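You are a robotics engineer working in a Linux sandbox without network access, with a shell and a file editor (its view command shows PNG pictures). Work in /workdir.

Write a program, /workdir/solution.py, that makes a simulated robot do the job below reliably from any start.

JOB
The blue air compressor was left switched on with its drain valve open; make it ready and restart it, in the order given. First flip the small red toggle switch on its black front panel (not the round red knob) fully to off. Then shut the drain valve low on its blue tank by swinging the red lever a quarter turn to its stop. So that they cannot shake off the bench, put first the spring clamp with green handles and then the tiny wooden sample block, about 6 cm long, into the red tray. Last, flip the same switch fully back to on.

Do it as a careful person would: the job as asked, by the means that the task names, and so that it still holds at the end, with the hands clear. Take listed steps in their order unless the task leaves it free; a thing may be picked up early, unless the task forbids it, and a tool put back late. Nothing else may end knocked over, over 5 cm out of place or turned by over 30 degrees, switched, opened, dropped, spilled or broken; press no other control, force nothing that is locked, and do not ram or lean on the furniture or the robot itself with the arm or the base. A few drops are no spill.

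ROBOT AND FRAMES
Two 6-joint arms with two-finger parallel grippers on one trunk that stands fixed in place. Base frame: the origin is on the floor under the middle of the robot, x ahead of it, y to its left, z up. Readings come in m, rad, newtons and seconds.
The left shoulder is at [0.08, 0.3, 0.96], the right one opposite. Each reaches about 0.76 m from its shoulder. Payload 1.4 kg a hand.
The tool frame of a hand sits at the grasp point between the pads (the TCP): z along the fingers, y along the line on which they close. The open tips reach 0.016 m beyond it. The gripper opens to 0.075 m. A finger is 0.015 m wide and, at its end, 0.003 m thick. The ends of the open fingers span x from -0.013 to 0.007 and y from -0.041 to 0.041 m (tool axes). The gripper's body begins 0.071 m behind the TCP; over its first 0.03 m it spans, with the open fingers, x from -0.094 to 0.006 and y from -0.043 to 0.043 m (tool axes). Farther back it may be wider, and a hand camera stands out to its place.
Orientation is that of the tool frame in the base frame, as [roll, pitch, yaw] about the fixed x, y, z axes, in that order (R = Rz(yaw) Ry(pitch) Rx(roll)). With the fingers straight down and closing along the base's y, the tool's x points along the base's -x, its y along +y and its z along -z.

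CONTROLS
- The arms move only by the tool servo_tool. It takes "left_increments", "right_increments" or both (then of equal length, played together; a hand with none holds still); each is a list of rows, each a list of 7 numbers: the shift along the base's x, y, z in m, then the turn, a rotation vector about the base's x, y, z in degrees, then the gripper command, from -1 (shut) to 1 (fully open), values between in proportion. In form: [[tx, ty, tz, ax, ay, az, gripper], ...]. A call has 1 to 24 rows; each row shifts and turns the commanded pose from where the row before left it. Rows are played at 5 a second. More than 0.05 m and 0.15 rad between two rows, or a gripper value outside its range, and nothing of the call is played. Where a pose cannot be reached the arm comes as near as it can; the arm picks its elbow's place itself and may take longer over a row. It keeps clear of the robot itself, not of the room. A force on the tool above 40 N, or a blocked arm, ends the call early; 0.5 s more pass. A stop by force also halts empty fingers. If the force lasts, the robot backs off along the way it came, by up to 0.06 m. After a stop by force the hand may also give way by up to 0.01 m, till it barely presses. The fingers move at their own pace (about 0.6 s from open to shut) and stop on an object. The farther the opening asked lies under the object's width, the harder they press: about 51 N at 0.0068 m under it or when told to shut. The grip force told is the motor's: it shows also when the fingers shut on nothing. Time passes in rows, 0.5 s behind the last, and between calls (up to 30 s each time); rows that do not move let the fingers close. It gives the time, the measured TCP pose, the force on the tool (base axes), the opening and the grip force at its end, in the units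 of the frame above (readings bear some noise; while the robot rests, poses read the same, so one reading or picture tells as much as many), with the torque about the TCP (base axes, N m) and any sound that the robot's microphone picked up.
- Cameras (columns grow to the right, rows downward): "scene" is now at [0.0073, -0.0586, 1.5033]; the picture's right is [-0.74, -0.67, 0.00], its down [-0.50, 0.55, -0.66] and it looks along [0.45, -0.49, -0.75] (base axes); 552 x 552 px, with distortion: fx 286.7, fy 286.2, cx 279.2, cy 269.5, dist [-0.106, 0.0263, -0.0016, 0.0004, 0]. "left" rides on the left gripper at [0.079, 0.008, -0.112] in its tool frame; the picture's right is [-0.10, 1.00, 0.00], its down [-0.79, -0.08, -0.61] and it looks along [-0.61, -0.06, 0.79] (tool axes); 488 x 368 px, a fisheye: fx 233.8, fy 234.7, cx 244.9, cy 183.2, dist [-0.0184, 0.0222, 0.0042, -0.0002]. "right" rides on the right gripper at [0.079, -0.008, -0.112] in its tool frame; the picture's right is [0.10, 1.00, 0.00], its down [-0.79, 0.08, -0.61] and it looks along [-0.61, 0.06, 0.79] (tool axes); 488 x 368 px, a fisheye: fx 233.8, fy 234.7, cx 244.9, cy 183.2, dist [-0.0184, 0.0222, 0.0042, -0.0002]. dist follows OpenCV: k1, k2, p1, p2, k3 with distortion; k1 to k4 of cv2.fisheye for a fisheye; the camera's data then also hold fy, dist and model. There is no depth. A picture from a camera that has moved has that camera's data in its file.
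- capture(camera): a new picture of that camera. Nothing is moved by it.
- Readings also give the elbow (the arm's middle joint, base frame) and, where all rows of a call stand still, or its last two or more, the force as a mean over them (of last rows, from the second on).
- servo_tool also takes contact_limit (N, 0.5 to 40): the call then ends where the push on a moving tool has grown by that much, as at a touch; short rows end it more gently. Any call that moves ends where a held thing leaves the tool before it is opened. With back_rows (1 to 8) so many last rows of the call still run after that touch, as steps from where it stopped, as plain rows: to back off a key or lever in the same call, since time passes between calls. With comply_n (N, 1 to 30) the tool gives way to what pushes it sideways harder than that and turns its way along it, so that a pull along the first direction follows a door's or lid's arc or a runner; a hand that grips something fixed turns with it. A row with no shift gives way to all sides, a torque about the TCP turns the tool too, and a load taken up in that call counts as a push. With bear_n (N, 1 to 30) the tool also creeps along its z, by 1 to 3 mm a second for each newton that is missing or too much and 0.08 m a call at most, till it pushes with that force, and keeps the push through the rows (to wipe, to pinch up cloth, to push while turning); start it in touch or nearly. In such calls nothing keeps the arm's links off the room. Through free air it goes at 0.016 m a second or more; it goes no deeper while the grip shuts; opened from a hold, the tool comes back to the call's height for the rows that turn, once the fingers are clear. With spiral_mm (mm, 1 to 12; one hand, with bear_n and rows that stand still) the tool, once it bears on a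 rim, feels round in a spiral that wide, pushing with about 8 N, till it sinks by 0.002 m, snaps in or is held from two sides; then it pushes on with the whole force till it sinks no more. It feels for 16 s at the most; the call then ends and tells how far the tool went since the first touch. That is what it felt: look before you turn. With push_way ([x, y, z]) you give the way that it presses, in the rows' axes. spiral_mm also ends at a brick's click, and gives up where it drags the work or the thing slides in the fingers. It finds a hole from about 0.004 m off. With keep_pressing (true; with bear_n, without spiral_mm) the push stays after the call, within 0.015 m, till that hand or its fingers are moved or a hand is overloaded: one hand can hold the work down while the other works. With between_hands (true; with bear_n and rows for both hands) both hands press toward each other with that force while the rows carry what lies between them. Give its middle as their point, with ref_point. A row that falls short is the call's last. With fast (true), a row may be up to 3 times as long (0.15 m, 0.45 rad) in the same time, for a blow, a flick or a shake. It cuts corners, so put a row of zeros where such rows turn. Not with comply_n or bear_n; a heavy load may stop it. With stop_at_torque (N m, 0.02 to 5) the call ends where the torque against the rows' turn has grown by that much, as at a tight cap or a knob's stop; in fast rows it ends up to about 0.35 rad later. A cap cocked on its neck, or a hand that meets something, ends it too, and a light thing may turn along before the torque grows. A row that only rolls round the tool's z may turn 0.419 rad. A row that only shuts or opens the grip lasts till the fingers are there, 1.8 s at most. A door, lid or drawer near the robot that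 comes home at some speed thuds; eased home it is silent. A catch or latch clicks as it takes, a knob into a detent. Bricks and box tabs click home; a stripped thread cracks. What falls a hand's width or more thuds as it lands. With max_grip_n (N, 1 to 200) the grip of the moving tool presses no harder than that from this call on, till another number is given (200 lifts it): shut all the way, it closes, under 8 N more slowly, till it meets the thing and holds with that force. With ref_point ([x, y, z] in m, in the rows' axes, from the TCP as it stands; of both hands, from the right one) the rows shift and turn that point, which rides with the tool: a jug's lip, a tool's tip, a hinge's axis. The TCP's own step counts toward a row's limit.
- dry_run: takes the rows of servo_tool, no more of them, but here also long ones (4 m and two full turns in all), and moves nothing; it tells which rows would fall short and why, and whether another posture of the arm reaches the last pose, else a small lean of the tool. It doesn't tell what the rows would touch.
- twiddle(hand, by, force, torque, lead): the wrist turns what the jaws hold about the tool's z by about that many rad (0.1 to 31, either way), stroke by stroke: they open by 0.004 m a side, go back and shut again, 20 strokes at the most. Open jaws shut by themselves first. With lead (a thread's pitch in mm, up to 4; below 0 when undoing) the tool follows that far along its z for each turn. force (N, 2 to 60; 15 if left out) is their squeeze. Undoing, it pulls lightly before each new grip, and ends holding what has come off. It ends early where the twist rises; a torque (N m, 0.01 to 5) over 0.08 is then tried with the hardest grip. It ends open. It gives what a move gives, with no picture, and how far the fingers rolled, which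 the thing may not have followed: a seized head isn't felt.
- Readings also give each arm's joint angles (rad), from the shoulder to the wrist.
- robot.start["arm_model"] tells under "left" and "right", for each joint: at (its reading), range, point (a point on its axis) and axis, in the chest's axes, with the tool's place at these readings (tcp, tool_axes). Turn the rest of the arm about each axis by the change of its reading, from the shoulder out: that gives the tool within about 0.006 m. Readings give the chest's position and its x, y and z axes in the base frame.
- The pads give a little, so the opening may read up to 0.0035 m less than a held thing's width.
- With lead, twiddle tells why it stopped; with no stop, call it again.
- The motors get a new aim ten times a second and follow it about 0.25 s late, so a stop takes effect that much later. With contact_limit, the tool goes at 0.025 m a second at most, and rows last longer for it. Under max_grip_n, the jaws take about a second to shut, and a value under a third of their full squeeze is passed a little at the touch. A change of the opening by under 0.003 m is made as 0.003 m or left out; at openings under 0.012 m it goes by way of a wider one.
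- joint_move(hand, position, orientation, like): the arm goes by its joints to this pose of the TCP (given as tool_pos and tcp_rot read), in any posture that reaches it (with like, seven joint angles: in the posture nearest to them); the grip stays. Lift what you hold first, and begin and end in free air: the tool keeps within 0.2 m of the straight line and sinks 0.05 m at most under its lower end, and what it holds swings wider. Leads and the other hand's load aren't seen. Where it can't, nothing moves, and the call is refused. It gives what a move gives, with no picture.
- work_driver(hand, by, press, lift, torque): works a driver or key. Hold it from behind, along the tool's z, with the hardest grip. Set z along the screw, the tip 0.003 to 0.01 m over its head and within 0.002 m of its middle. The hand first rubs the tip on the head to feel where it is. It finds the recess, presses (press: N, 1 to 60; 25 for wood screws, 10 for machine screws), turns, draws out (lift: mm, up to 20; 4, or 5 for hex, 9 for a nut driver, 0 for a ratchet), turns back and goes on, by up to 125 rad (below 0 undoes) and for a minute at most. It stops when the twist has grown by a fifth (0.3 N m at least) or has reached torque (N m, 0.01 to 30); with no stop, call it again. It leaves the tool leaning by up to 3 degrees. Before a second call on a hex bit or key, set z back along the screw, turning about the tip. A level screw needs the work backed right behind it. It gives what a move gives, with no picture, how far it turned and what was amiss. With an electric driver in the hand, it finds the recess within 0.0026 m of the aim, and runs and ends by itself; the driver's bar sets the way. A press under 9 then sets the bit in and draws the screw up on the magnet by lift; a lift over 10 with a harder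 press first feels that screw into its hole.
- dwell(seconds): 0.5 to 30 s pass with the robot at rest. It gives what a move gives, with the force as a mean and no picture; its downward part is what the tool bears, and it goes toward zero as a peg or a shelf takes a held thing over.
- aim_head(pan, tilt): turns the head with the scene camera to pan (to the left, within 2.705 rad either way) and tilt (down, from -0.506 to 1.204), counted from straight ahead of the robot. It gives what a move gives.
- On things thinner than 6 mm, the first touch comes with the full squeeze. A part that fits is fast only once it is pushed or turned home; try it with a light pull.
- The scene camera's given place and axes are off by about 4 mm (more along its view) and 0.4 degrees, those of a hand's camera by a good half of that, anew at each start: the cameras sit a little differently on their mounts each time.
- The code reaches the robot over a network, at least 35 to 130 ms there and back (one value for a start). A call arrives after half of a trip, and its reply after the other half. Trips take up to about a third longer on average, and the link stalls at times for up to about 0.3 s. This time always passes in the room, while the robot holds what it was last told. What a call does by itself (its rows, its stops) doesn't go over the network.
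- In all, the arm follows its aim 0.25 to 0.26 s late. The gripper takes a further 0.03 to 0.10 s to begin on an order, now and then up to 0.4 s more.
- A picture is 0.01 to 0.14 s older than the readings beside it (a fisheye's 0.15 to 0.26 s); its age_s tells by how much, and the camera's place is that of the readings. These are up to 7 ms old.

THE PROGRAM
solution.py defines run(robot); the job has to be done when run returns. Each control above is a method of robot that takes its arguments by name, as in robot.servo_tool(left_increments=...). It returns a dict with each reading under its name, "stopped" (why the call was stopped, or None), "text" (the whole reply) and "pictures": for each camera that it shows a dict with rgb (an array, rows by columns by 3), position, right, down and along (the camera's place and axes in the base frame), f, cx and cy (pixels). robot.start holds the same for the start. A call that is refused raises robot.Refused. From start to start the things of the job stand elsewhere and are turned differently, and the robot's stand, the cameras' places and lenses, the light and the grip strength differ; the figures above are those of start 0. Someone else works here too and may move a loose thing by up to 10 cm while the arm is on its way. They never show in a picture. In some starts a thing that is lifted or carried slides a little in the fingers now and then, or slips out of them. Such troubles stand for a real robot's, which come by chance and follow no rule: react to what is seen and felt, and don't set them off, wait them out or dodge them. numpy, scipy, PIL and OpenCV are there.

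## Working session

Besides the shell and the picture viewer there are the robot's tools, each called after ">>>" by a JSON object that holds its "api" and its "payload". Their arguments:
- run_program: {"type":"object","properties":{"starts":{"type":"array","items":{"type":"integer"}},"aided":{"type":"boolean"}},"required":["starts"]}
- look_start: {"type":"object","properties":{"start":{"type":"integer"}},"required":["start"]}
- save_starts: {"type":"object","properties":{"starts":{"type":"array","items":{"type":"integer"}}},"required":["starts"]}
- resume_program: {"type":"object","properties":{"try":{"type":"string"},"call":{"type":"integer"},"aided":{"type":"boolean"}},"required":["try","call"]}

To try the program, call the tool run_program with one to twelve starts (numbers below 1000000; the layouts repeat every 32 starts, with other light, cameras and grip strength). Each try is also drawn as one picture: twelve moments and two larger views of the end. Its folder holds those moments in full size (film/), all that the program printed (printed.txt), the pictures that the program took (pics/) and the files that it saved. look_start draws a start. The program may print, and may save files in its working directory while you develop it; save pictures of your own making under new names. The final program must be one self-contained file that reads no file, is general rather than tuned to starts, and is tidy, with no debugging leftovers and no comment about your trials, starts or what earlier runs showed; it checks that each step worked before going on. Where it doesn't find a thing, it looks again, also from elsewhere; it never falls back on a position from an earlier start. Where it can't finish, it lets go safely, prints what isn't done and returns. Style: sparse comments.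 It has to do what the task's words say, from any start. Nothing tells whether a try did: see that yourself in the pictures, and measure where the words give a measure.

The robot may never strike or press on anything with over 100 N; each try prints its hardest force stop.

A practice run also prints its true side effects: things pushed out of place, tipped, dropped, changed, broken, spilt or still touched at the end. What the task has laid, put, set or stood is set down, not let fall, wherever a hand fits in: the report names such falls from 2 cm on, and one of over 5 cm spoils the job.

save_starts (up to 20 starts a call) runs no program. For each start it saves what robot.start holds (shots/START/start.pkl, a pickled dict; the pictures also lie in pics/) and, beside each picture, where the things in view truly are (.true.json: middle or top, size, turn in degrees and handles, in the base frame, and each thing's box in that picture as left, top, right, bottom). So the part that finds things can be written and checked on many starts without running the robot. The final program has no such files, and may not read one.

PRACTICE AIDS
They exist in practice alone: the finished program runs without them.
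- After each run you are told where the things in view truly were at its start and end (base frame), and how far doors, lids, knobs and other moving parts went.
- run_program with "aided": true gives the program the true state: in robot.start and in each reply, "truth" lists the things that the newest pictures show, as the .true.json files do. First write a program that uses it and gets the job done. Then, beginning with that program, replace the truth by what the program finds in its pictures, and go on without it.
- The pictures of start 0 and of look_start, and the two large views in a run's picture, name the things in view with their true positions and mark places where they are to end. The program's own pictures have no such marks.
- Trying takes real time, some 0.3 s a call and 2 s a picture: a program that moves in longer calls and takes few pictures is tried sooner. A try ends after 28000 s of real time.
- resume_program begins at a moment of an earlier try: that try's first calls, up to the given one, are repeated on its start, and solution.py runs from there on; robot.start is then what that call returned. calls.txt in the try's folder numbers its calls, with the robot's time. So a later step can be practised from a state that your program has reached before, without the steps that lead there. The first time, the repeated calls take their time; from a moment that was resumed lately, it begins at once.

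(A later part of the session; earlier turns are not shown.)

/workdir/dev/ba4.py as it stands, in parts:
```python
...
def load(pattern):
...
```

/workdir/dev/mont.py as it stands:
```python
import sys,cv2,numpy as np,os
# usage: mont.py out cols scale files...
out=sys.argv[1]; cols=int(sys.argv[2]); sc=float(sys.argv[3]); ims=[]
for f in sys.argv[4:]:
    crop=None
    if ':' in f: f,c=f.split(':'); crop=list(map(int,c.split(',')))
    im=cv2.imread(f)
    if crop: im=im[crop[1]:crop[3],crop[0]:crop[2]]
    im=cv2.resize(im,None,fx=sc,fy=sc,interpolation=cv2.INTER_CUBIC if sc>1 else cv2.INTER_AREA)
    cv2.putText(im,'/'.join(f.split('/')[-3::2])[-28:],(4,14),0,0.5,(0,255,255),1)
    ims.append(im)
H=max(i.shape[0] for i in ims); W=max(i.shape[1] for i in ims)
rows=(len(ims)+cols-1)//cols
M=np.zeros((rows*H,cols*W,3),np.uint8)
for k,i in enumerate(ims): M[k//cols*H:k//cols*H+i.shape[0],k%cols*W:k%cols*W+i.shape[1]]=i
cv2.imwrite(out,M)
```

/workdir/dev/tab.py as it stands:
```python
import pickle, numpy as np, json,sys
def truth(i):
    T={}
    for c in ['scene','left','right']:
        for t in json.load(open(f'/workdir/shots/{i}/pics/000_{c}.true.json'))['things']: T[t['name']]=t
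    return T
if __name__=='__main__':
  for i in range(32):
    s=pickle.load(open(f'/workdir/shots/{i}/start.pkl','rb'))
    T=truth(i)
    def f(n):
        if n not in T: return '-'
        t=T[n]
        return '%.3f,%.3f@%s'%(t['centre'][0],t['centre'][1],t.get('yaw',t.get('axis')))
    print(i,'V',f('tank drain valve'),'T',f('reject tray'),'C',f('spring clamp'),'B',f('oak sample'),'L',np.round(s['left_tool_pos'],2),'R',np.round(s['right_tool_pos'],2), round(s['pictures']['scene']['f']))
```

```bash
cd /workdir; cat dev/parts/80_carry.py; cat dev/exp_drop.py
```

```text
# Carrying: arm, hold and resting place are chosen together by what they cost in clearance and reach.

RELEASE = 0.014


def tilts(grip):
    return (0.0,) if grip.dislike else (0.0, -11 * DEG, 11 * DEG)


class Hold(NamedTuple):
    """A hand's pose in the frame of the thing that it takes."""
    p: np.ndarray
    R: np.ndarray
    opening: float

    def at(self, pose, floor=0.0):
        turn = rot(2, pose[..., 2])
        return apply(turn, self.p) + pose * [1, 1, 0] + (BENCH + floor) * UP, turn @ self.R

    def on(self, form):
        tip = form.tip or (0, 0, 0)
        return Hold(tipping(tip) @ self.p + tip[2] * UP, tipping(tip) @ self.R, self.opening)


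class Way(NamedTuple):
    """A way to hold a thing, the fingers leaning about the line on which they close. It is set down with a sideways tilt."""
    arm: Arm
    thing: Thing
    grip: Grip
    heading: float
    lean: float
    tilt: float

    def hold(self, margin=RELEASE, tilt=None):
        opening = min(self.grip.width + margin, 0.074)
        R = rot(2, self.heading) @ rot(0, self.tilt if tilt is None else tilt) @ rot(1, self.lean) @ np.diag([-1.0, 1.0, -1.0])
        p = -R @ [-0.002, 0, 0.008]
        p[2] = -0.007 - (box((-0.01, 0.007), (-opening / 2, opening / 2), TIP[2:]) @ R[2]).min()
        return Hold(p + self.grip.middle, R, opening)

    def fits(self):
        """Whether the hand keeps clear of those parts of the thing that it does not take."""
        def gap(margin, part):
            hold = self.hold(margin, 0.0)
            return clearance(carried(hand_points(hold.opening)[part], hold.p, hold.R), self.thing.shape)
        return gap(0.028, 1) > 0.008 and gap(0.028, 0) > 0.003 and gap(0.004, 0) > -0.002

    def strain(self, world, hold, poses, floor=0.0):
        """How awkward it is to come down on the thing at these poses."""
        q, spare = self.arm.solve(*hold.at(poses, floor))
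        cost, fine = np.full(len(q), np.inf), spare > 0.04
        if fine.any():
            column = self.arm.raised(q[fine, None], np.array([0, 0.025, 0.06, HOVER]))
            fingers, rest, height = np.min(self.arm.gaps(column, hold.opening, world.poses, [self.thing.name]), -1)
            cost[fine] = np.where((fingers > 0.001) & (rest > 0.005) & (height > 0.012), 0, np.inf)
            cost[fine] += 3 * short(fingers, 0.015) + 3 * short(rest, 0.028) + 8 * short(rest, 0.017)
            cost[fine] += short(height, 0.04) + short(spare[fine], 0.25)
        return cost

    def joints(self, world, hold, pose, height=0.0):
        return self.arm.raised(self.arm.solve(*hold.at(pose, world.floor(pose)))[0], height)

    def holding(self):
        return self.arm.width > 0.003 and abs(self.arm.width + 0.002 - self.grip.width) < 0.008

    def dislike(self):
        """Upright fingers are best, and a camera low over the bench sees little."""
        hold = self.hold()
        camera = hold.p + hold.R @ self.arm.camera.p
        return self.grip.dislike + self.lean ** 2 + 3 * abs(self.tilt) + 6 * short(camera[2], 0.09)

    def pick(self, world):
        """The cost and the hold for taking the thing where it lies."""
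        pose, options = world.poses[self.thing.name], []
        for margin, tilt in itertools.product((0.028, 0.016), [tilt for tilt in tilts(self.grip) if tilt * self.tilt >= 0]):
            hold = self.hold(margin, tilt).on(world.forms[self.thing.name])
            away = np.abs(self.joints(world, hold, pose, HOVER) - self.arm.q).max()
            cost = 3 * abs(tilt) + self.dislike() + 2 * short(hold.opening - self.grip.width, 0.028) + 0.25 * min(away, 0.8)
            options.append((cost + self.strain(world, hold, pose[None], world.floor(pose))[0], hold))
        return min(options, key=lambda option: option[0])

    def landings(self, world, poses, costs):
        """The most promising of these resting places, no two nearly the same, with their full costs."""
        hold = self.hold()
        p, R = hold.at(poses)
        spare = self.arm.solve(p, R)[1]
        fine = np.flatnonzero((spare > 0.04) & np.isfinite(costs))
        gap = distance(carried(np.vstack(hand_points(hold.opening))[::3], p[fine], R[fine]), world.poses,
                       [self.thing.name, 'compressor']).min(1)
        guess = (costs + short(spare, 0.25))[fine] + 4 * short(gap, 0.02)
        order = fine[distinct(poses[fine], np.where(gap > 0, guess, np.inf), 60)]
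        return poses[order], costs[order] + self.strain(world, hold, poses[order])


def distinct(poses, costs, count):
    """Indices of the cheapest poses, of those that are nearly the same only one."""
    order = np.argsort(costs)[:np.isfinite(costs).sum()]
    first = np.unique(np.round(poses[order] / [0.02, 0.02, 0.6]), axis=0, return_index=True)[1]
    return order[np.sort(first)[:count]]


def ways(world, thing):
    options = [Way(arm, thing, grip, grip.heading + flip, lean * DEG, 0.0)
               for arm, grip, flip, lean in itertools.product(world.arms, thing.grips, (0, np.pi), range(-48, 49, 8))]
    return [way._replace(tilt=tilt) for way in options if way.fits() for tilt in (tilts(way.grip) if thing is CLAMP else [0.0])]


def footprints(world, thing, places, step):
    """Poses of a thing at these places, how far each is from other things, and the points that it covers."""
    tray = world.poses['tray']
    poses = np.array([(*place, tray[2] + yaw) for place in places for yaw in np.arange(0, 2 * np.pi, step)])
    corners = np.unique(np.vstack([np.vstack([c, (c + c.mean(0)) / 2]) for _, c in thing.shape]) * [1, 1, 0], axis=0)
    points = carried(corners + (BENCH + 0.01) * UP, poses * [1, 1, 0], rot(2, poses[:, 2]))
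    return poses, distance(points, world.poses, [thing.name]).min(1), points


def tightness(gap):
    return 8 * short(gap, 0.022) + 10 * short(gap, 0.012)


def tray_places(world, thing):
    tray = world.poses['tray']
    poses, gap, points = footprints(world, thing, grid(0.1, 0.0075) @ rot(2, tray[2])[:2, :2].T + tray[:2], 15 * DEG)
    keep = world.in_tray(points).all(1) & (gap > 0.003)
    poses, costs = poses[keep], tightness(gap[keep])
    if thing.name == 'clamp':  # it has to leave room for the block
        following = world.forms.get('block', FORMS['block'][0])
        free, wanted, worth = tray_places(world, following), [], []
        for way in ways(world, following):
            places, prices = way.landings(world, *free)
            wanted.append(places * [1, 1, 0] + np.outer(places[:, 2] % np.pi, UP))
            worth.append(prices + (min(way.pick(world)[0], 2.5) if 'block' in world.poses else 0))
        wanted, worth = np.vstack(wanted), np.concatenate(worth)
        best = distinct(wanted, worth, 400)
        points = carried(lattice(following.shape[0][1] * [1, 1, 0.5]) + BENCH * UP, wanted[best] * [1, 1, 0], rot(2, wanted[best, 2]))
        costs += [np.min(worth[best] + tightness(distance(points, {'clamp': pose}).min(1)), initial=15) for pose in poses]
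    return poses, costs


def plan_carry(world, name, may_relay):
    """The way to hold a thing, and a place on the bench if it first has to be put nearer."""
    thing = world.forms[name].level()
    free, options = tray_places(world, thing), ways(world, thing)
    taking = np.array([way.pick(world)[0] for way in options])
    laying = np.array([way.landings(world, *free)[1].min(initial=np.inf) for way in options])
    if laying.min() == np.inf and name == 'block' and 'clamp' in world.poses:
        return plan_carry(world, 'clamp', False)  # to make room
    k = (taking + laying).argmin()
    best = taking[k] + laying[k], k, None
    if may_relay and best[0] > laying.min() + 3:
        area = placed(box(np.arange(-0.36, -0.17, 0.02), np.arange(-0.17, 0.08, 0.024), (0,)), world.poses['compressor'])
        poses, gap, points = footprints(world, thing, area[:, :2], 20 * DEG)
        gap = np.minimum(gap, world.from_edge(points).min(1) - 0.01)
        keep = (gap > 0.025) & ~world.in_tray(points).any(1)
        poses = poses[keep]
        rest = laying + [way.dislike() for way in options]
        onward = np.min([options[j].strain(world, options[j].hold(0.028, 0.0), poses) + rest[j]
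                         for j in rest.argsort()[:12]], 0) + short(gap[keep], 0.05) + 2
        for k in taking.argsort()[:12]:
            places, costs = options[k].landings(world, poses, onward)
            if taking[k] + costs.min(initial=np.inf) < best[0]:
                best = taking[k] + costs.min(), k, places[costs.argmin()]
    cost, k, relay = best
    if cost == np.inf:
        world.confirm(name)
        raise Trouble('the %s is out of reach' % name)
    trace('carry', name, options[k].arm.side, 'cost %.2f pick %.2f lay %.2f (best %.2f) lean %.0f tilt %.0f width %.3f ' % (cost, taking[k], laying[k], laying.min(), options[k].lean / DEG, options[k].tilt / DEG, options[k].grip.width), 'RELAY' * (relay is not None))  # dev
    return options[k], relay


def differs(a, b):
    return np.hypot(*(a - b)[:2]) > 0.015 or abs(wrap(a[2] - b[2])) > 0.15


def take(world, way):
    """Comes down on a thing, looking at it from two heights, and lifts it. False if it has to be planned anew."""
    arm, name = way.arm, way.thing.name
    world.employ(arm)
    limit, near, misses = way.pick(world)[0] + 1.5, False, 0
    for _ in range(7):
        (cost, hold), form, before = way.pick(world), world.forms[name], world.poses[name]
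        if cost > limit or form.level() is not way.thing:
            return False
        arm.set_grip(hold.opening)
        if near:
            arm.travel(way.joints(world, hold, before, 0.04), world.poses, within=0.004)
        else:
            arm.travel(arm.vantage(way.joints(world, hold, before), at_pose(form.shape, before), world.poses), world.poses)
        seen = world.look_down(arm, world.looks_of(name), before)
        if not seen and not near:
            world.confirm(name)
            return False
        misses, same = misses + (not seen), not differs(before, world.poses[name])
        if near and same and (seen or misses > 1):
            break
        near = seen and same
    else:
        return False
    (cost, hold), form = way.pick(world), world.forms[name]
    if cost > limit or form.level() is not way.thing:
        return False
    pose = world.poses.pop(name)
    world.handled.add(name)
    world.laid.discard(name)
    arm.set_grip(hold.opening)
    arm.go(way.joints(world, hold, pose, 0.025), within=0.002)
    if descend(arm, way.joints(world, hold, pose), 0.012):
        arm.go(way.joints(world, hold, pose), step=0.012, within=0.002)
        arm.open_to(0.0, max_grip_n=200)
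    trace('gripped', name, arm.width, np.round((arm.pose()[0] - hold.at(pose)[0]) * 1000), arm.force)  # dev
    if not way.holding():
        arm.open_to(hold.opening)
        arm.go(arm.raised(arm.q, HOVER))
        return False
    arm.load, arm.origin = [(corners - hold.p) @ hold.R for _, corners in form.shape], arm.q
    arm.go(arm.raised(arm.q, HOVER), step=0.02)
    trace('lifted', name, arm.width)  # dev
    return way.holding()


def descend(arm, q, slack):
    """Lowers a hand gently. False if it comes to rest on something on the way."""
    return arm.go(q, step=0.015) and arm.pose()[0][2] < arm.chain.fk(q)[0][2] + slack


def berth(world, way, like=None):
    """The best pose in the tray for the held thing: of equal ones that most like a former choice, and none that failed."""
    poses, costs = way.landings(world, *tray_places(world, way.thing))
    if costs.min(initial=np.inf) == np.inf:
        raise Trouble('no room for the %s in the tray' % way.thing.name)

    def apart(pose):
        return np.linalg.norm((poses - pose)[:, :2], axis=1) + 0.1 * np.abs(wrap(poses[:, 2] - pose[2]))
    costs += sum(5 * short(apart(pose), 0.05) for pose in world.failed[way.thing.name])
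    costs += 0 if like is None else 3 * apart(like)
    trace('berth', np.round(poses[costs.argmin()] - world.poses['tray'], 3), '%.2f' % costs.min())  # dev
    return poses[costs.argmin()]


def approach(world, way):
    """Brings the held thing over the tray, and settles on a pose there by a look from the hand."""
    arm, pose = way.arm, berth(world, way)
    for _ in range(3):
        tray, before = world.poses['tray'], pose
        arm.travel(arm.vantage(way.joints(world, way.hold(), pose), at_pose(TRAY.shape, tray), world.poses), world.poses)
        seen = world.look_down(arm, [TRAY], tray)
        if not seen and not world.spot(world.overview(tray[:2]), [TRAY], 0.6):
            raise Trouble('the tray is not where it was')
        if way.thing.name == 'block' and 'clamp' in world.poses:
            world.look_down(arm, [world.forms['clamp']], world.poses['clamp'], 0.03)
        pose = berth(world, way, pose)
        if seen and not differs(tray, world.poses['tray']) and abs(wrap(pose[2] - before[2])) < 0.6:
            break
    return pose


def lay(world, way, relay):
    """Sets the held thing down in the tray or at the relay place, and looks where it has come to lie."""
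    arm, hold, name = way.arm, way.hold(), way.thing.name
    pose = approach(world, way) if relay is None else relay
    arm.travel(way.joints(world, hold, pose, 0.08), world.poses, within=0.003)
    if not way.holding():
        raise Trouble('the %s slipped' % name)
    above, down = (way.joints(world, hold, pose, height) for height in (0.025, -0.005))
    slack = min(0.018 + 0.004 * len(world.failed[name]), 0.03)
    if not (descend(arm, above, slack) and arm.go(above, within=0.003) and descend(arm, down, slack + 0.005)):
        trace('NOT DOWN', np.round((arm.pose()[0] - hold.at(pose, world.floor(pose))[0]) * 1000), arm.force)  # dev
        arm.go(arm.raised(arm.q, 0.06), step=0.02)
        world.failed[name].append(pose)
        raise Trouble('the %s did not get down' % name)
    trace('down', arm.width, np.round((arm.pose()[0] - hold.at(pose, world.floor(pose))[0]) * 1000), arm.force)  # dev
    arm.open_to(hold.opening)
    arm.load, down = [], arm.q
    world.laid.add(name)
    world.forms[name] = way.thing
    arm.go(arm.raised(down, 0.08), step=0.02)
    arm.travel(arm.vantage(down, at_pose(way.thing.shape, pose), world.poses), world.poses)
    if not world.look_down(arm, world.looks_of(name), pose):
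        world.look_over(name, pose)
    if world.forms[name].tip:
        world.failed[name].append(pose)


def let_go(world):
    """Whatever still hangs in a hand is set down where it was taken."""
    for arm in world.arms:
        if arm.load and arm.width > 0.003:
            arm.travel(arm.raised(arm.origin, HOVER), world.poses)
            arm.go(arm.raised(arm.origin, 0.025), arm.origin, step=0.015, within=0.003)
            arm.open_to(min(arm.width + RELEASE, 0.075))
            arm.go(arm.raised(arm.q, HOVER))
        arm.load = []


def locate(world, name):
    """Finds a thing with the head camera, else with the hand cameras from all over the work place."""
    world.employ(None)
    world.poses.pop(name, None)
    for turn in (0.0, 0.35, -0.35):
        world.employ(None)
        view = world.overview(rot(2, turn)[:2, :2] @ world.centre)
        world.get_bearings(view)
        for other in FORMS.keys() - {name}:
            world.spot(view, world.looks_of(other), 0.8)
        if world.spot(view, world.looks_of(name), min(0.62 + 0.06 * len(world.refuted), 0.8), world.refuted):
            if not world.in_tray(world.poses[name]) or world.confirm(name):
                return
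    places = list(placed(box((-0.32, -0.16), (0.0, -0.19, 0.19), (0,)), world.poses['compressor']))
    places.insert(0 if name in world.handled else len(places), world.poses['tray'])
    if not any(world.look_over(name, np.r_[place[:2], 0.0]) for place in places):
        world.handled.add(name)
        raise Trouble('the %s was not found' % name)


def stowed(world, name):
    """Whether a thing has been set down in the tray, not fallen into it, and lies there without leaning."""
    if name not in world.poses:
        locate(world, name)
    corners = placed(world.forms[name].corners(), world.poses[name])
    if world.mended[name] > 3:  # it cannot be taken up again, and has to stay as it is
        return world.in_tray(corners.mean(0))
    return name in world.laid and not world.forms[name].tip and world.in_tray(corners, 0.01).all()


def put_in_tray(world, *names):
    """Sees to it that these things lie in the tray, one after the other."""
    world.refuted, relays = [], 0
    locate(world, names[-1])
    for _ in range(14):
        name = next((name for name in names if not stowed(world, name)), None)
        if name is None:
            return
        world.mended[name] += world.in_tray(world.poses[name])
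        try:
            way, relay = plan_carry(world, name, relays < 2)
            if take(world, way):
                lay(world, way, relay)
                relays += relay is not None
        except Trouble as trouble:
            print('Trying again:', trouble)
        let_go(world)
    raise Trouble('the %s did not get into the tray' % names[-1])
LIMIT[0] = 200


def run(robot):
    world = World(robot); world.wake(); world.survey()
    rng = np.random.default_rng(int(robot.start['pictures']['scene']['rgb'].sum()))
    for k in range(6):
        if 'clamp' not in world.poses: locate(world, 'clamp')
        way, relay = plan_carry(world, 'clamp', True)
        if take(world, way):
            if relay is None: break
            lay(world, way, relay)
        let_go(world)
    arm, pose = way.arm, berth(world, way)
    while True:
        p = pose + rng.uniform(-1, 1, 3) * [0.08, 0.1, 0.6]
        if arm.solve(*way.hold().at(p))[1] > 0.05: break
    arm.travel(way.joints(world, way.hold(), p, 0.11), world.poses)
    arm.open_to(0.075); arm.load = []
    robot.dwell(seconds=1)
    arm.go(arm.raised(arm.q, 0.05))
    world.employ(None); world.overview(world.centre)
    t = STATE['truth']['spring clamp']
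    trace('DROPPED', t['centre'], t['yaw'], t['tilt'], t['foot_top_z'])
    try:
        put_in_tray(world, 'clamp')
        print('mended', world.mended)
    except Trouble as e:
        print('FAILED', e)
    world.employ(None)
```

```bash
cd /workdir; ls runs | tail -12; ls runs/022_start6; cat dev/tr.sh; dev/tr.sh runs/022_start6 2>/dev/null | cut -c1-220 | head -100
```

```text
020_start2
020_start26
020_start4
021_start2
022_start0
022_start14
022_start19
022_start22
022_start26
022_start5
022_start6
022_start9
calls.txt
film
film.png
fit_010_block.jpg
fit_010_clamp.jpg
fit_010_timber.jpg
fit_010_tray.jpg
fit_013_clamp.jpg
fit_016_clamp.jpg
fit_033_block.jpg
fit_033_clamp.jpg
fit_033_tray.jpg
fit_037_clamp.jpg
fit_040_clamp.jpg
fit_043_clamp.jpg
fit_056_block.jpg
fit_056_clamp.jpg
fit_056_tray.jpg
fit_059_clamp.jpg
fit_062_clamp.jpg
fit_065_clamp.jpg
fit_075_tray.jpg
fit_084_clamp.jpg
log.pkl
look_013.pkl
look_016.pkl
look_037.pkl
look_040.pkl
look_043.pkl
look_059.pkl
look_062.pkl
look_065.pkl
look_075.pkl
look_084.pkl
pics
printed.txt
solution.py
trace.txt
#!/bin/bash
# tr.sh run [from to]: short trace
f=$(ls -d /workdir/runs/$1* | head -1)/trace.txt
if [ -n "$2" ]; then awk -F'[][ ]+' -v a=$2 -v b=$3 '$2>=a && $2<=b' $f | grep -v capture | cut -c1-175
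else grep -v ' go \|capture\|travel\|twist' $f | sed 's/ \[ *-\?[0-9]*\.\( \+-\?[0-9]*\.\)\{5\}\] dp/ dp/' | cut -c1-150; fi
```

```bash
cd /workdir; dev/tr.sh 022_start6; cat runs/022_start6/printed.txt; cat dev/t46.py; cat runs/022_start6/calls.txt | head -100 | cut -c1-150
```

```text
[ 10  19.4] spot tray [1. 0. 0. 0.] off 8 -4 -0
[ 10  19.4] spot timber [0.98 0.98 0.   0.  ] off 9 -5 2
[ 10  19.4] spot clamp [0.89 0.   0.   0.  ] off 12 -5 -1
[ 10  19.4] spot block [1. 1. 1. 1.] off 8 -3 0
[ 10  19.4] carry clamp left cost 4.45 pick 1.88 lay 2.57 (best 2.56) lean -24 tilt 0 width 0.009  
[ 13  41.4] look clamp left 1.06 []  marks 6 dp [11. -3.  6.] change [-3.  1. -0.] off 9 -4 -1
[ 16  44.1] look clamp left 1.04 []  marks 6 dp [12. -3.  3.] change [-1.  0.  0.] off 9 -3 -1
[ 20  48.6] gripped clamp 0.0098 [-0.  0. -2.] [-1.9 -0.6 -0.9]
[ 21  50.5] lifted clamp 0.0098
[ 21  50.5] berth [ 0.03  -0.     3.403] 2.57
[ 23  58.8]    ! servo_tool {'heard': 'thud'} None
[ 30  70.0] DROPPED [0.543, -0.038, 0.894] -94.0 0 [0.884, 0.904]
[ 33  72.2] spot tray [1. 0. 0. 0.] off 8 -4 -0
[ 33  72.2] spot block [1.   1.   1.   0.84] off 8 -3 0
[ 33  72.2] spot clamp [0.65 0.62 0.62 0.  ] off 11 -3 -6
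[ 33  72.2] lookout right 0.46 [ 0.73  0.64  0.75  1.07  0.15 -1.73]
[ 37 107.2] look clamp right 1.07 []  marks 6 dp [  4. -10. -12.] change [-3.  3.  5.] off 8 -1 -1
[ 37 107.2] carry clamp right cost 3.79 pick 0.79 lay 3.00 (best 2.81) lean -32 tilt 0 width 0.041  
[ 40 117.3] look clamp right 1.12 []  marks 6 dp [-2. -4. -5.] change [-1.  1.  1.] off 7 0 0
[ 43 120.2] look clamp right 1.12 []  marks 6 dp [-3. -6. -3.] change [-2. -2.  0.] off 4 -1 1
[ 50 128.1] gripped clamp 0.0415 [0. 1. 4.] [5.  0.9 2.9]
[ 51 130.2]    ! servo_tool {'stopped in row 6 (right hand)': 'the held thing left the tool; the commanded pose is now the measured one'} stopped in r
[ 51 130.2] STOPPED stopped in row 6 (right hand): the held thing left the tool; the commanded pose is now the measured one
[ 51 130.2] lifted clamp 0.0
[ 56 138.4] spot tray [1. 1. 0. 0.] off 8 -4 -0
[ 56 138.4] spot block [1.   1.   1.   0.81] off 8 -3 0
[ 56 138.4] spot clamp [0.56 0.   0.   0.  ] off -34 -2 37
[ 56 138.4] lookout right 0.26 [ 0.78  0.76  0.53  1.26  0.38 -1.42]
[ 59 171.2] look clamp right 0.89 []  marks 6 dp [  6.  -9. -11.] change [ 42.   2. -37.] off 8 1 -1
[ 59 171.2] carry clamp right cost 3.83 pick 1.13 lay 2.70 (best 2.51) lean -32 tilt 0 width 0.041  
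[ 62 183.3] look clamp right 1.12 []  marks 6 dp [-2. -5. -4.] change [-2. -1.  1.] off 6 -0 0
[ 65 186.2] look clamp right 1.08 []  marks 0 dp [ 0. -6. -1.] change [1. 2. 0.] off 7 2 1
[ 71 193.6] gripped clamp 0.0415 [-0.  1.  5.] [-5.4 -2.2  0.7]
[ 72 195.6] lifted clamp 0.0415
[ 72 195.6] berth [ 0.022 -0.     3.142] 5.05
[ 75 201.3] look tray right 1.15 []  marks 0 dp [-1. -7. -4.] change [ 0. -0.  1.] off 8 -4 0
[ 75 201.3] berth [0.022 0.    3.142] 5.15
[ 79 210.1] down 0.0415 [ 1. -0. -1.] [3.7 1.3 0.6]
[ 84 216.5] look clamp right 1.08 []  marks 6 dp [-3. -5. -4.] change [6. 0. 2.] off 5 -1 0
mended {'clamp': np.int64(2), 'block': 0}
import pickle,sys,numpy as np
np.set_printoptions(precision=4,suppress=True,linewidth=170)
log=pickle.load(open(f'/workdir/runs/{sys.argv[1]}/log.pkl','rb'))
for n in range(int(sys.argv[2]),int(sys.argv[3])+1):
    name,kw,r=log[n-1]
    if name=='capture': continue
    side=[k for k in kw if k.endswith('_increments')]
    s=side[0].split('_')[0] if side else sys.argv[4]
    print(n,name,len(kw[side[0]]) if side else '', 't',r['t'],r[s+'_tool_pos'],r[s+'_tcp_rot'],r[s+'_width'],r[s+'_gripper_force'],r.get('heard'),r['stopped'])
    for t in r.get('truth') or []:
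        if t['name'] in('spring clamp',): print('      ',{k:v for k,v in t.items() if k not in('box','size')})
    if r['stopped']: print(r['text'][:900]); print(np.array(kw[side[0]]))
1 3.4 s servo_tool
2 6.7 s servo_tool
3 11.7 s servo_tool
4 12.7 s aim_head
5 13.8 s dwell
6 13.8 s capture
7 17.1 s servo_tool
8 18.3 s aim_head
9 19.4 s dwell
10 19.4 s capture
11 40.3 s servo_tool
12 41.4 s dwell
13 41.4 s capture
14 43.1 s servo_tool
15 44.1 s dwell
16 44.2 s capture
17 45.5 s servo_tool
18 46.6 s servo_tool
19 47.6 s servo_tool
20 48.6 s servo_tool
21 50.5 s servo_tool
22 57.2 s servo_tool
23 58.8 s servo_tool
24 60.4 s dwell
25 61.5 s servo_tool
26 64.9 s servo_tool
27 67.8 s servo_tool
28 68.9 s aim_head
29 70.0 s dwell
30 70.0 s capture
31 71.1 s aim_head
32 72.2 s dwell
33 72.2 s capture
34 103.2 s servo_tool
35 106.1 s servo_tool
36 107.2 s dwell
37 107.2 s capture
38 116.2 s servo_tool
39 117.3 s dwell
40 117.3 s capture
41 119.2 s servo_tool
42 120.2 s dwell
43 120.3 s capture
44 121.5 s servo_tool
45 122.5 s servo_tool
46 123.5 s servo_tool
47 124.4 s servo_tool
48 125.6 s servo_tool
49 126.6 s servo_tool
50 128.1 s servo_tool
51 130.2 s servo_tool
52 131.2 s joint_move
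53 136.3 s servo_tool
54 137.3 s aim_head
55 138.4 s dwell
56 138.4 s capture
57 170.2 s servo_tool
58 171.2 s dwell
59 171.3 s capture
60 182.2 s servo_tool
61 183.3 s dwell
62 183.5 s capture
63 185.1 s servo_tool
64 186.2 s dwell
65 186.2 s capture
66 187.8 s servo_tool
67 188.8 s servo_tool
68 189.7 s servo_tool
69 191.0 s servo_tool
70 192.2 s servo_tool
71 193.6 s servo_tool
72 195.6 s servo_tool
73 200.3 s servo_tool
74 201.3 s dwell
75 201.4 s capture
76 206.4 s servo_tool
77 208.0 s servo_tool
78 208.9 s servo_tool
79 210.1 s servo_tool
80 211.1 s servo_tool
81 212.9 s servo_tool
82 215.4 s servo_tool
83 216.5 s dwell
84 216.6 s capture
85 221.8 s servo_tool
```

View /workdir/runs/022_start6/film.png

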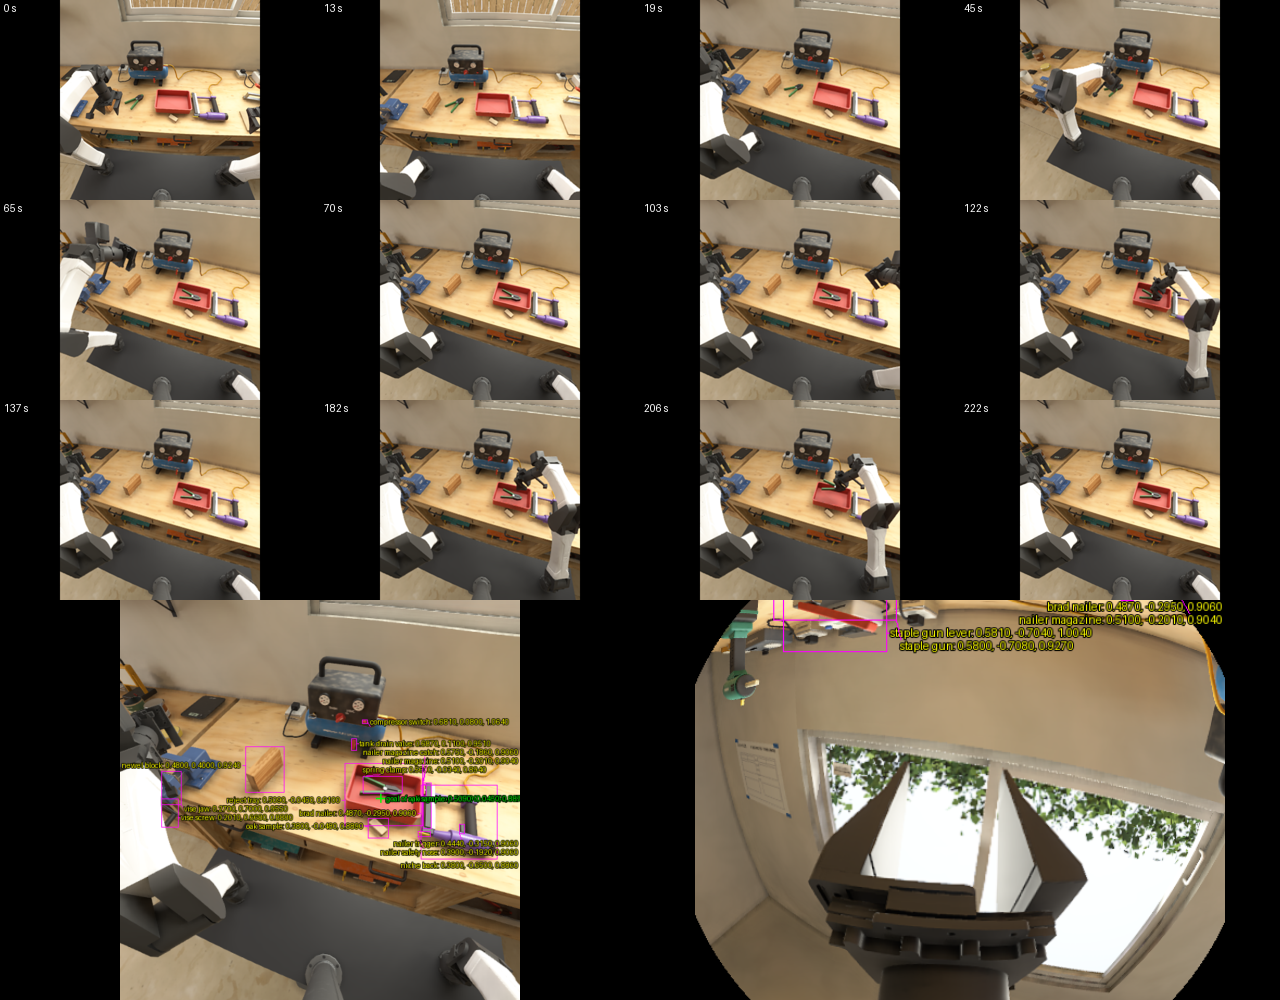

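```bash
cd /workdir; cat > dev/t48.py <<'E'
import pickle,sys,glob,numpy as np
for d in sorted(glob.glob('/workdir/runs/022_start*')):
    log=pickle.load(open(d+'/log.pkl','rb'))
    last=None; print(d)
    for n,(name,kw,r) in enumerate(log,1):
        for t in r.get('truth') or []:
            if t['name']=='spring clamp':
                c=np.array(t['centre'])
                if last is None or np.abs(c-last).max()>0.003:
                    print('  ',n,r.get('t'),t['centre'],t['yaw'],t['tilt']); last=c
E
python dev/t48.py; for s in 0 9 22 26 5; do echo; echo $s; dev/tr.sh 022_start$s | grep -i 'DROPPED\|lifted\|down\|mended\|STOPPED '; done
```

```text
/workdir/runs/022_start0
   1 5.2 [0.391, -0.35, 0.89] 75.0 0
   20 57.1 [0.397, -0.352, 0.89] 77.0 0
   21 58.8 [0.399, -0.354, 0.978] 77.0 15
   22 64.8 [0.386, -0.515, 1.001] 109.0 15
   23 65.7 [0.401, -0.551, 0.894] 89.0 0
   47 120.9 [0.407, -0.552, 0.895] 91.0 1
   48 122.8 [0.407, -0.554, 0.98] 90.0 11
   49 128.0 [0.394, -0.54, 0.986] 75.0 12
   52 136.2 [0.361, -0.592, 0.972] 75.0 10
   54 138.8 [0.362, -0.592, 0.924] 76.0 3
   56 140.9 [0.36, -0.588, 0.896] 76.0 2
/workdir/runs/022_start14
   1 3.5 [0.491, 0.13, 0.89] 14.0 0
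   26 62.0 [0.491, 0.13, 0.988] 12.0 9
   27 68.5 [0.518, -0.211, 1.027] -30.0 17
   28 69.8 [0.521, -0.209, 0.95] -30.0 0
/workdir/runs/022_start19
   1 3.4 [0.456, 0.108, 0.89] 47.0 0
   22 56.5 [0.458, 0.107, 0.986] 46.0 9
   23 63.3 [0.479, -0.067, 1.013] 93.0 14
   24 64.9 [0.477, -0.076, 0.928] 83.0 26
/workdir/runs/022_start22
   1 3.7 [0.47, 0.172, 0.89] 70.0 0
   23 56.5 [0.473, 0.171, 0.988] 72.0 9
   24 62.5 [0.593, -0.059, 1.015] 51.0 12
   25 64.2 [0.568, -0.056, 0.894] 67.0 0
   54 123.5 [0.571, -0.059, 1.007] 68.0 11
   55 127.5 [0.565, -0.1, 1.001] 74.0 11
   58 133.0 [0.565, -0.099, 0.971] 77.0 8
   59 134.0 [0.566, -0.101, 0.978] 76.0 9
   60 135.6 [0.568, -0.1, 0.917] 76.0 3
   62 138.1 [0.565, -0.102, 0.894] 76.0 0
/workdir/runs/022_start26
   1 4.1 [0.446, 0.373, 0.89] -5.0 0
   23 54.4 [0.448, 0.372, 1.005] -6.0 17
   24 61.0 [0.55, 0.029, 1.018] -109.0 13
   25 63.1 [0.564, 0.04, 0.894] -98.0 0
   67 174.9 [0.57, 0.031, 0.894] -102.0 0
   106 262.3 [0.572, 0.03, 0.986] -102.0 9
   107 267.2 [0.549, 0.095, 1.041] -77.0 17
   110 272.7 [0.606, 0.021, 0.978] -76.0 9
   111 273.7 [0.607, 0.019, 0.986] -76.0 9
   112 274.9 [0.605, 0.018, 0.982] -76.0 9
   113 276.7 [0.606, 0.016, 0.914] -76.0 3
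   114 277.8 [0.605, 0.017, 0.924] -76.0 3
   115 278.8 [0.605, 0.016, 0.915] -76.0 3
   116 279.7 [0.604, 0.016, 0.927] -76.0 3
   117 280.7 [0.605, 0.016, 0.92] -76.0 3
   118 281.9 [0.602, 0.017, 0.894] -76.0 0
/workdir/runs/022_start5
   1 3.8 [0.371, 0.266, 0.89] -64.0 0
   21 52.5 [0.37, 0.267, 1.019] -66.0 25
   22 58.1 [0.6, 0.104, 0.999] -33.0 10
   23 59.3 [0.561, 0.063, 0.936] -30.0 93
   58 191.8 [0.555, 0.068, 1.035] -31.0 91
   59 198.3 [0.509, 0.109, 1.038] -89.0 102
   62 204.6 [0.509, 0.024, 1.016] -89.0 98
   63 205.6 [0.513, 0.023, 1.019] -89.0 98
   64 207.1 [0.514, 0.022, 0.959] -90.0 92
   65 208.1 [0.514, 0.022, 0.956] -90.0 92
   66 209.1 [0.514, 0.022, 0.963] -90.0 93
   67 210.4 [0.514, 0.021, 0.936] -90.0 90
/workdir/runs/022_start6
   1 3.4 [0.528, 0.253, 0.89] -39.0 0
   20 48.6 [0.528, 0.249, 0.89] -40.0 0
   21 50.5 [0.527, 0.249, 0.999] -40.0 13
   22 57.2 [0.546, -0.039, 1.018] -94.0 11
   23 58.8 [0.543, -0.038, 0.894] -94.0 0
   50 128.1 [0.548, -0.037, 0.894] -91.0 0
   51 130.2 [0.552, -0.044, 0.894] -93.0 0
   71 193.6 [0.556, -0.043, 0.894] -91.0 0
   72 195.6 [0.558, -0.043, 0.995] -90.0 11
   73 200.3 [0.56, -0.037, 0.99] -89.0 10
   76 206.4 [0.561, -0.035, 0.979] -88.0 9
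   77 208.0 [0.561, -0.033, 0.918] -88.0 4
   78 208.9 [0.56, -0.033, 0.921] -88.0 3
   79 210.1 [0.559, -0.034, 0.894] -88.0 0
/workdir/runs/022_start9
   1 3.2 [0.495, 0.056, 0.89] -124.0 0
   22 56.3 [0.498, 0.056, 0.89] -122.0 0
   23 58.1 [0.5, 0.056, 0.998] -122.0 11
   24 63.8 [0.518, -0.116, 1.02] -99.0 23
   25 64.8 [0.531, -0.12, 0.928] -98.0 29
   51 133.0 [0.534, -0.122, 0.93] -98.0 28
   52 134.8 [0.53, -0.124, 1.018] -92.0 33
   53 141.3 [0.468, -0.134, 1.031] -164.0 23
   54 144.9 [0.51, -0.157, 0.99] 106.0 13
   57 150.8 [0.508, -0.209, 0.974] 105.0 10
   58 152.3 [0.511, -0.208, 0.919] 105.0 4
   60 154.6 [0.505, -0.209, 0.894] 105.0 0

0
[ 21  58.8] lifted clamp 0.0444
[ 29  74.1] DROPPED [0.401, -0.551, 0.894] 89.0 0 [0.884, 0.904]
[ 48 122.8] lifted clamp 0.0101
[ 56 140.9] down 0.0101 [-1.  1. -6.] [-2.8  3.4 -0.4]

9
[ 23  58.1] lifted clamp 0.0418
[ 31  74.0] DROPPED [0.531, -0.12, 0.928] -98.0 29 [0.882, 0.974]
[ 52 134.8] lifted clamp 0.01
[ 60 154.6] down 0.01 [-1. -0. -0.] [-0.1 -0.3  1.6]

22
[ 23  56.5] lifted clamp 0.0101
[ 31  73.5] DROPPED [0.568, -0.056, 0.894] 67.0 0 [0.884, 0.904]
[ 54 123.5] lifted clamp 0.0101
[ 62 138.1] down 0.0101 [0. 1. 2.] [4.5 0.7 3.2]

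26
[ 23  54.4] lifted clamp 0.0099
[ 31  73.7] DROPPED [0.564, 0.04, 0.894] -98.0 0 [0.884, 0.904]
[ 67 174.9]    ! servo_tool {'stopped in row 6 (left hand)': 'the held thing left the tool; the commanded pose is now the measured one'} stopped in ro
[ 67 174.9] STOPPED stopped in row 6 (left hand): the held thing left the tool; the commanded pose is now the measured one
[ 67 174.9] lifted clamp 0.0
[106 262.3] lifted clamp 0.0095
[118 281.9] down 0.0095 [-0. -1.  2.] [ 4.4 -2.   4.9]

5
[ 21  52.5] lifted clamp 0.0101
[ 29  69.5] DROPPED [0.562, 0.065, 0.936] -31.0 90 [0.901, 0.971]
[ 58 191.8] lifted clamp 0.0192
[ 67 210.4] down 0.0192 [ 0. -1. -1.] [ 7.3 -3.4  4.2]
```

```bash
cd /workdir; for s in 19 14 26 5; do echo; echo == $s; dev/tr.sh 022_start$s | awk '/DROPPED/{f=1} f' | grep -v 'spot tray\|spot block'; done; cat dev/t13.py
```

```text
== 19
[ 30  74.0] DROPPED [0.477, -0.076, 0.928] 83.0 26 [0.886, 0.97]
[ 33  76.2] spot clamp [0.57 0.55 0.   0.  ] off 19 4 -4
[ 33  76.2] lookout left 0.47 [-0.91  0.61  0.9   0.77 -0.18  1.76]
[ 37 112.5] look clamp left 1.10 [-27.  -1.  31.]  marks 6 dp [  8.   7. -17.] change [-16.  -2.   5.] off 3 2 1
[ 37 112.5] carry clamp right cost 4.63 pick 0.32 lay 4.31 (best 3.14) lean 0 tilt 0 width 0.041  
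[ 42 138.2] look clamp right 1.04 [-24. -11.  34.]  marks 6 dp [-1. -1. -1.] change [ 2.  7. -1.] off 5 9 -0
[ 45 141.5] look clamp right 1.15 [-24.   3.  31.]  marks 5 dp [ 5. -2. -4.] change [ 1.  2. -1.] off 6 10 -1
[ 45 141.5] carry clamp right cost 5.07 pick 1.99 lay 3.08 (best 3.08) lean -16 tilt 0 width 0.009  
[ 49 155.4] look clamp right 1.10 [-23.  -9.  32.]  marks 0 dp [ 1.  3. -2.] change [ 1. -3. -0.] off 7 7 -1
[ 52 158.5] look clamp right 0.66 []  marks 6 dp [ 17.   1. -20.] change [ 17. -13.  -2.] off 23 -5 -3
[ 52 158.5] carry clamp right cost 6.50 pick 1.78 lay 4.72 (best 3.37) lean -16 tilt 0 width 0.009  
[ 56 179.0] look clamp NOT SEEN 0.54
[ 56 179.0] lookout right 0.22 [ 0.71  0.66  0.63  1.34  0.12 -1.7 ]
[ 59 188.4] look clamp right 0.97 []  marks 5 dp [ 12.  -2. -10.] change [-4.  5.  4.] off 19 -0 1
[ 59 188.4] carry clamp right cost 6.30 pick 1.78 lay 4.52 (best 3.26) lean -16 tilt 0 width 0.009  
[ 62 197.9] look clamp NOT SEEN 0.57
[ 62 197.9] lookout right 0.21 [ 0.72  0.65  0.65  1.33  0.12 -1.7 ]
[ 65 207.8] look clamp right 0.91 []  marks 5 dp [10. -3. -8.] change [-6.  2.  1.] off 13 2 2

== 14
[ 34  78.1] DROPPED [0.521, -0.209, 0.95] -30.0 0 [0.94, 0.96]
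[ 37  80.5] spot clamp [0. 0. 0. 0.] 
[ 40 110.8] spot clamp [0. 0. 0. 0.] 
[ 43 139.2] spot clamp [0. 0. 0. 0.] 
[ 43 139.2] lookout right 0.39 [ 0.55  0.56  0.87  1.02  0.16 -1.73]
[ 47 174.1] look clamp NOT SEEN 0.18
[ 47 174.1] lookout right 0.17 [ 1.06  0.66  0.63  1.34  0.12 -1.7 ]
[ 50 189.8] look clamp NOT SEEN 0.19
[ 50 189.8] lookout right 0.17 [ 0.82  0.36  1.08  1.28  0.32 -1.3 ]
[ 53 203.3] look clamp NOT SEEN 0.14
[ 53 203.3] lookout left 0.23 [-0.43  0.45  0.95  1.46 -0.44  0.95]
[ 58 226.8] look clamp NOT SEEN 0.16
[ 58 226.8] lookout left 0.44 [-0.64  0.85  0.38  1.22 -0.14  1.75]
[ 61 241.9] look clamp NOT SEEN 0.53
[ 61 241.9] lookout right 0.41 [ 0.58  0.7   0.64  1.11  0.15 -1.74]
[ 67 267.8] look clamp NOT SEEN 0.53
[ 67 267.8] lookout left 0.29 [-0.32  0.59  0.84  1.03 -0.16  1.73]
[ 73 292.6] look clamp NOT SEEN 0.15

== 26
[ 31  73.7] DROPPED [0.564, 0.04, 0.894] -98.0 0 [0.884, 0.904]
[ 34  75.9] spot clamp [0.63 0.   0.   0.  ] off -30 -1 -22
[ 34  75.9] lookout right 0.40 [ 0.86  0.81  0.46  1.19  0.15 -1.74]
[ 38 111.0] look clamp right 0.94 []  marks 6 dp [ 3. -4. -9.] change [36.  4. 21.] off 6 3 -1
[ 38 111.0] carry clamp left cost 7.68 pick 3.03 lay 4.65 (best 4.65) lean -24 tilt 0 width 0.009  
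[ 43 130.1] look clamp left 0.93 []  marks 6 dp [ 6.  7. -8.] change [-2.  6.  0.] off 4 9 -0
[ 46 134.0] look clamp NOT SEEN 0.15
[ 49 142.6] look clamp left 0.94 []  marks 6 dp [ 6.  8. -9.] change [0. 0. 0.] off 4 9 0
[ 49 142.6] carry clamp left cost 8.28 pick 4.62 lay 3.66 (best 3.66) lean -24 tilt 0 width 0.009  
[ 52 149.4] look clamp left 0.92 []  marks 6 dp [ 7.  8. -9.] change [0. 0. 0.] off 4 9 0
[ 52 149.4] carry clamp left cost 8.76 pick 1.46 lay inf (best 3.63) lean -24 tilt 0 width 0.041  RELAY
[ 55 155.9] look clamp left 0.88 []  marks 6 dp [ 5.  6. -9.] change [1. 0. 0.] off 5 10 0
[ 58 159.1] look clamp left 0.83 []  marks 0 dp [ 8. 11. -4.] change [-0. -6.  1.] off 5 4 1
[ 66 172.9] gripped clamp 0.0422 [ 0. -1.  4.] [ 2.9 -0.9  0.6]
[ 67 174.9]    ! servo_tool {'stopped in row 6 (left hand)': 'the held thing left the tool; the commanded pose is now the measured one'} stopped in ro
[ 67 174.9] STOPPED stopped in row 6 (left hand): the held thing left the tool; the commanded pose is now the measured one
[ 67 174.9] lifted clamp 0.0
[ 73 184.6] spot clamp [0.78 0.66 0.   0.  ] off -31 -2 -22
[ 73 184.6] lookout left 0.18 [-0.79  0.66  0.72  1.08 -0.15  1.74]
[ 77 212.7] look clamp left 0.88 []  marks 6 dp [ 11.   7. -14.] change [35. 10. 21.] off 5 8 -1
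[ 77 212.7] carry clamp left cost 7.16 pick 2.51 lay 4.65 (best 4.65) lean -24 tilt 0 width 0.009  
[ 80 222.0] look clamp left 0.92 []  marks 6 dp [ 6.  7. -9.] change [0. 1. 0.] off 5 9 -0
[ 86 229.3] look clamp NOT SEEN 0.37
[ 89 237.3] look clamp left 0.92 []  marks 6 dp [  7.   8. -10.] change [0. 0. 0.] off 5 9 0
[ 93 242.2] look clamp NOT SEEN 0.59
[105 260.3] gripped clamp 0.0095 [-0.  0.  6.] [-7.2  2.  -0.2]
[106 262.3] lifted clamp 0.0095
[106 262.3] berth [ 0.022 -0.     3.403] 2.87
[109 268.2] look tray left 1.01 []  marks 5 dp [ 6.  8. -9.] change [2. 3. 1.] off 5 6 1
[109 268.2] berth [0.022 0.    3.403] 2.86
[118 281.9] down 0.0095 [-0. -1.  2.] [ 4.4 -2.   4.9]
[123 287.9] look clamp left 0.71 []  marks 6 dp [  8.   9. -11.] change [ 4. -4. -0.] off 6 8 1

== 5
[ 29  69.5] DROPPED [0.562, 0.065, 0.936] -31.0 90 [0.901, 0.971]
[ 32  71.7] spot clamp [0.53 0.53 0.   0.  ] off -18 40 -2
[ 32  71.7] lookout left 0.37 [-0.62  0.51  0.87  1.24  0.08  2.06]
[ 36 107.5] look clamp left 0.80 [ 8. 85. 44.]  marks 6 dp [ 0.  2. -7.] change [ 34. -15.   3.] off 16 25 1
[ 36 107.5] carry clamp left cost 10.74 pick 3.62 lay inf (best 2.94) lean 40 tilt 0 width 0.009  RELAY
[ 40 135.3] look clamp left 0.81 []  marks 6 dp [ -1.  -1. -10.] change [ 18.   7. -11.] off 34 32 -10
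[ 40 135.3] lookout left 0.38 [-0.57  0.69  0.67  1.09  0.12  2.06]
[ 44 156.3] look clamp left 0.87 [] EDGE marks 6 dp [-3. -3. -7.] change [-11. -22.  10.] off 23 10 0
[ 44 156.3] carry clamp left cost 3.21 pick 0.51 lay 2.69 (best 2.45) lean -32 tilt 0 width 0.016  
[ 47 170.0] look clamp left 0.67 [] EDGE marks 6 dp [-7.  0. -3.] change [-13.   6.  -0.] off 11 16 0
[ 50 178.0] look clamp left 0.68 [] EDGE marks 6 dp [-5.  3. -4.] change [-3.  2.  1.] off 7 19 1
[ 57 189.9] gripped clamp 0.0192 [0. 1. 3.] [-4.8  2.9 -0.6]
[ 58 191.8] lifted clamp 0.0192
[ 58 191.8] berth [-0.045 -0.     3.142] 2.84
[ 61 199.3] look tray left 1.14 []  marks 0 dp [-2. -1. -3.] change [ 0. -0. -0.] off -4 -0 0
[ 61 199.3] berth [-0.045 -0.     3.142] 2.86
[ 67 210.4] down 0.0192 [ 0. -1. -1.] [ 7.3 -3.4  4.2]
[ 72 215.4] look clamp left 0.92 [] EDGE marks 6 dp [-1.  1. -4.] change [ 2.  4. -0.] off 19 2 -0
from lib import *
import lib
def replay(path):
    s=pickle.load(open(path,'rb')); n=int(path.split('start')[1].split('/')[0])
    class R: pass
    r=R(); r.start=start(n%32 if n>71 else n); r.dwell=lambda **k:s['dwell']; r.capture=lambda **k:s['pic']
    w=World(r); w.poses=dict(s['poses']); w.forms={k:v for k,v in dict(tray=TRAY,timber=TIMBER,clamp=CLAMP,block=FORMS['block'][0]).items() if k in w.poses}
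    a=w.arms[s['side']=='right']; a.error=s['error']; a.load=s['load']
    if 'camera' in s: a.camera=a.camera.moved(*s['camera'])
    lib.TRUE.clear(); lib.TRUE.update(s['true'])
    return w,a,s
if __name__=='__main__':
  for f in ('142','145'):
    w,a,s=replay(f'/workdir/runs/012_start9/look_{f}.pkl')
    views=a.look(); th=FORMS['block'][0]
    guess=np.r_[a.error,s['near']]
    model=lambda x:(views(x[:6]),at_pose(th.shape,x[6:]))
    x=refine(model,guess,guess,np.r_[a.DOUBT/2,.05,.05,.5],(10,7,5,3,2))
    v,sh=model(x); print(x, rating(v,th,x[6:]), match(v,sh))
    o=Outline(v,sh[:1],3); uv,n=o.drawn(sh[:1],v.project)
    print(np.round(o.contrast(v.maps,v.hidden,uv[:,None],n,2.0)[0][:,0],1))
    c=uv.mean(0).astype(int); im=draw(v,[sh],5,False)[(c[1]-45)*5:(c[1]+45)*5,(c[0]-65)*5:(c[0]+65)*5] if c[1]>45 else draw(v,[sh],5,False)[:450,(c[0]-65)*5:(c[0]+65)*5]
    cv2.imwrite(f'/tmp/b{f}.png',im)
    print(v.rgb[c[1],c[0]-60:c[0]+60:6].T)
```

```bash
cd /workdir; cat dev/lib.py | head -70; cd runs; python ../dev/mont.py /tmp/m1.png 4 0.8 022_start19/fit_045_clamp.jpg 022_start19/fit_052_clamp.jpg 022_start19/fit_056_miss.jpg 022_start19/fit_059_clamp.jpg 022_start26/fit_043_clamp.jpg 022_start26/fit_046_miss.jpg 022_start26/fit_086_miss.jpg 022_start26/fit_093_miss.jpg 022_start5/fit_036_clamp.jpg 022_start5/fit_040_clamp.jpg 022_start5/fit_047_clamp.jpg 022_start14/fit_047_miss.jpg
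```

```text
import glob,sys,os,pickle,json,time
_src=''.join(open(f).read() for f in sorted(glob.glob('/workdir/dev/parts/*.py')))
open('/tmp/_all.py','w').write(_src)
exec(compile(_src,'/tmp/_all.py','exec'))
np.set_printoptions(precision=3,suppress=True,linewidth=170)
sys.path.insert(0,'/workdir/dev')
from tab import truth
def start(i): return pickle.load(open(f'/workdir/shots/{i}/start.pkl','rb'))
def loadpic(path):
    pic=json.load(open(path+'.json')); pic['rgb']=cv2.imread(path+'.png')[:,:,::-1].copy(); return pic
def trace(*a,level=1):
    if level<=VERB: print(*a)
VERB=1
def true_poses(T):
    if isinstance(T,list): T={t['name']:t for t in T}
    o={}
    if 'tank drain valve' in T:
        v=T['tank drain valve']; yaw=np.arctan2(-v['axis'][1],-v['axis'][0]); o['compressor']=np.r_[np.array(v['pivot'][:2])+rot(2,yaw)[:2,:2]@[0.005,0.06],yaw]
    for k,n in (('tray','reject tray'),('block','oak sample'),('timber','newel block')):
        if n in T: o[k]=np.r_[T[n]['centre'][:2],T[n]['yaw']*DEG]
    if 'spring clamp' in T:
        t=T['spring clamp']; y=t['yaw']*DEG; o['clamp']=np.r_[np.array(t['centre'][:2])-rot(2,y)[:2,:2]@[-0.0129,0.0218],y]
    return o
def draw(view,shapes,sc=2,hid=True):
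    im=view.rgb[:,:,::-1].copy()
    if hid: im[view.hidden>0]=(im[view.hidden>0]*0.7+[50,0,50]).astype(np.uint8)
    im=cv2.resize(im,None,fx=sc,fy=sc,interpolation=cv2.INTER_CUBIC)
    for sh in shapes:
        o=Outline(view,sh,3); uv,n=o.drawn(sh,view.project)
        for p in uv:
            if np.abs(p).max()<2000: cv2.circle(im,tuple(((p+.5)*sc*16-8).astype(int)),10,(0,255,255),-1,cv2.LINE_AA,4)
    return im
def tile(ims,cols,path):
    H=max(i.shape[0] for i in ims); W=max(i.shape[1] for i in ims); M=np.zeros(((len(ims)+cols-1)//cols*H,cols*W,3),np.uint8)
    for k,i in enumerate(ims): M[k//cols*H:k//cols*H+i.shape[0],k%cols*W:k%cols*W+i.shape[1]]=i
    cv2.imwrite(path,M)

TRUE={}
def versus(name,pose):
    if name not in TRUE or pose is None: return ''
    d=pose-TRUE[name]; return 'off %.0f %.0f %.0f'%(d[0]*1000,d[1]*1000,wrap(d[2],2*np.pi if name=='clamp' else np.pi)/DEG)
def snap(*a): pass
def now(n): return None
```

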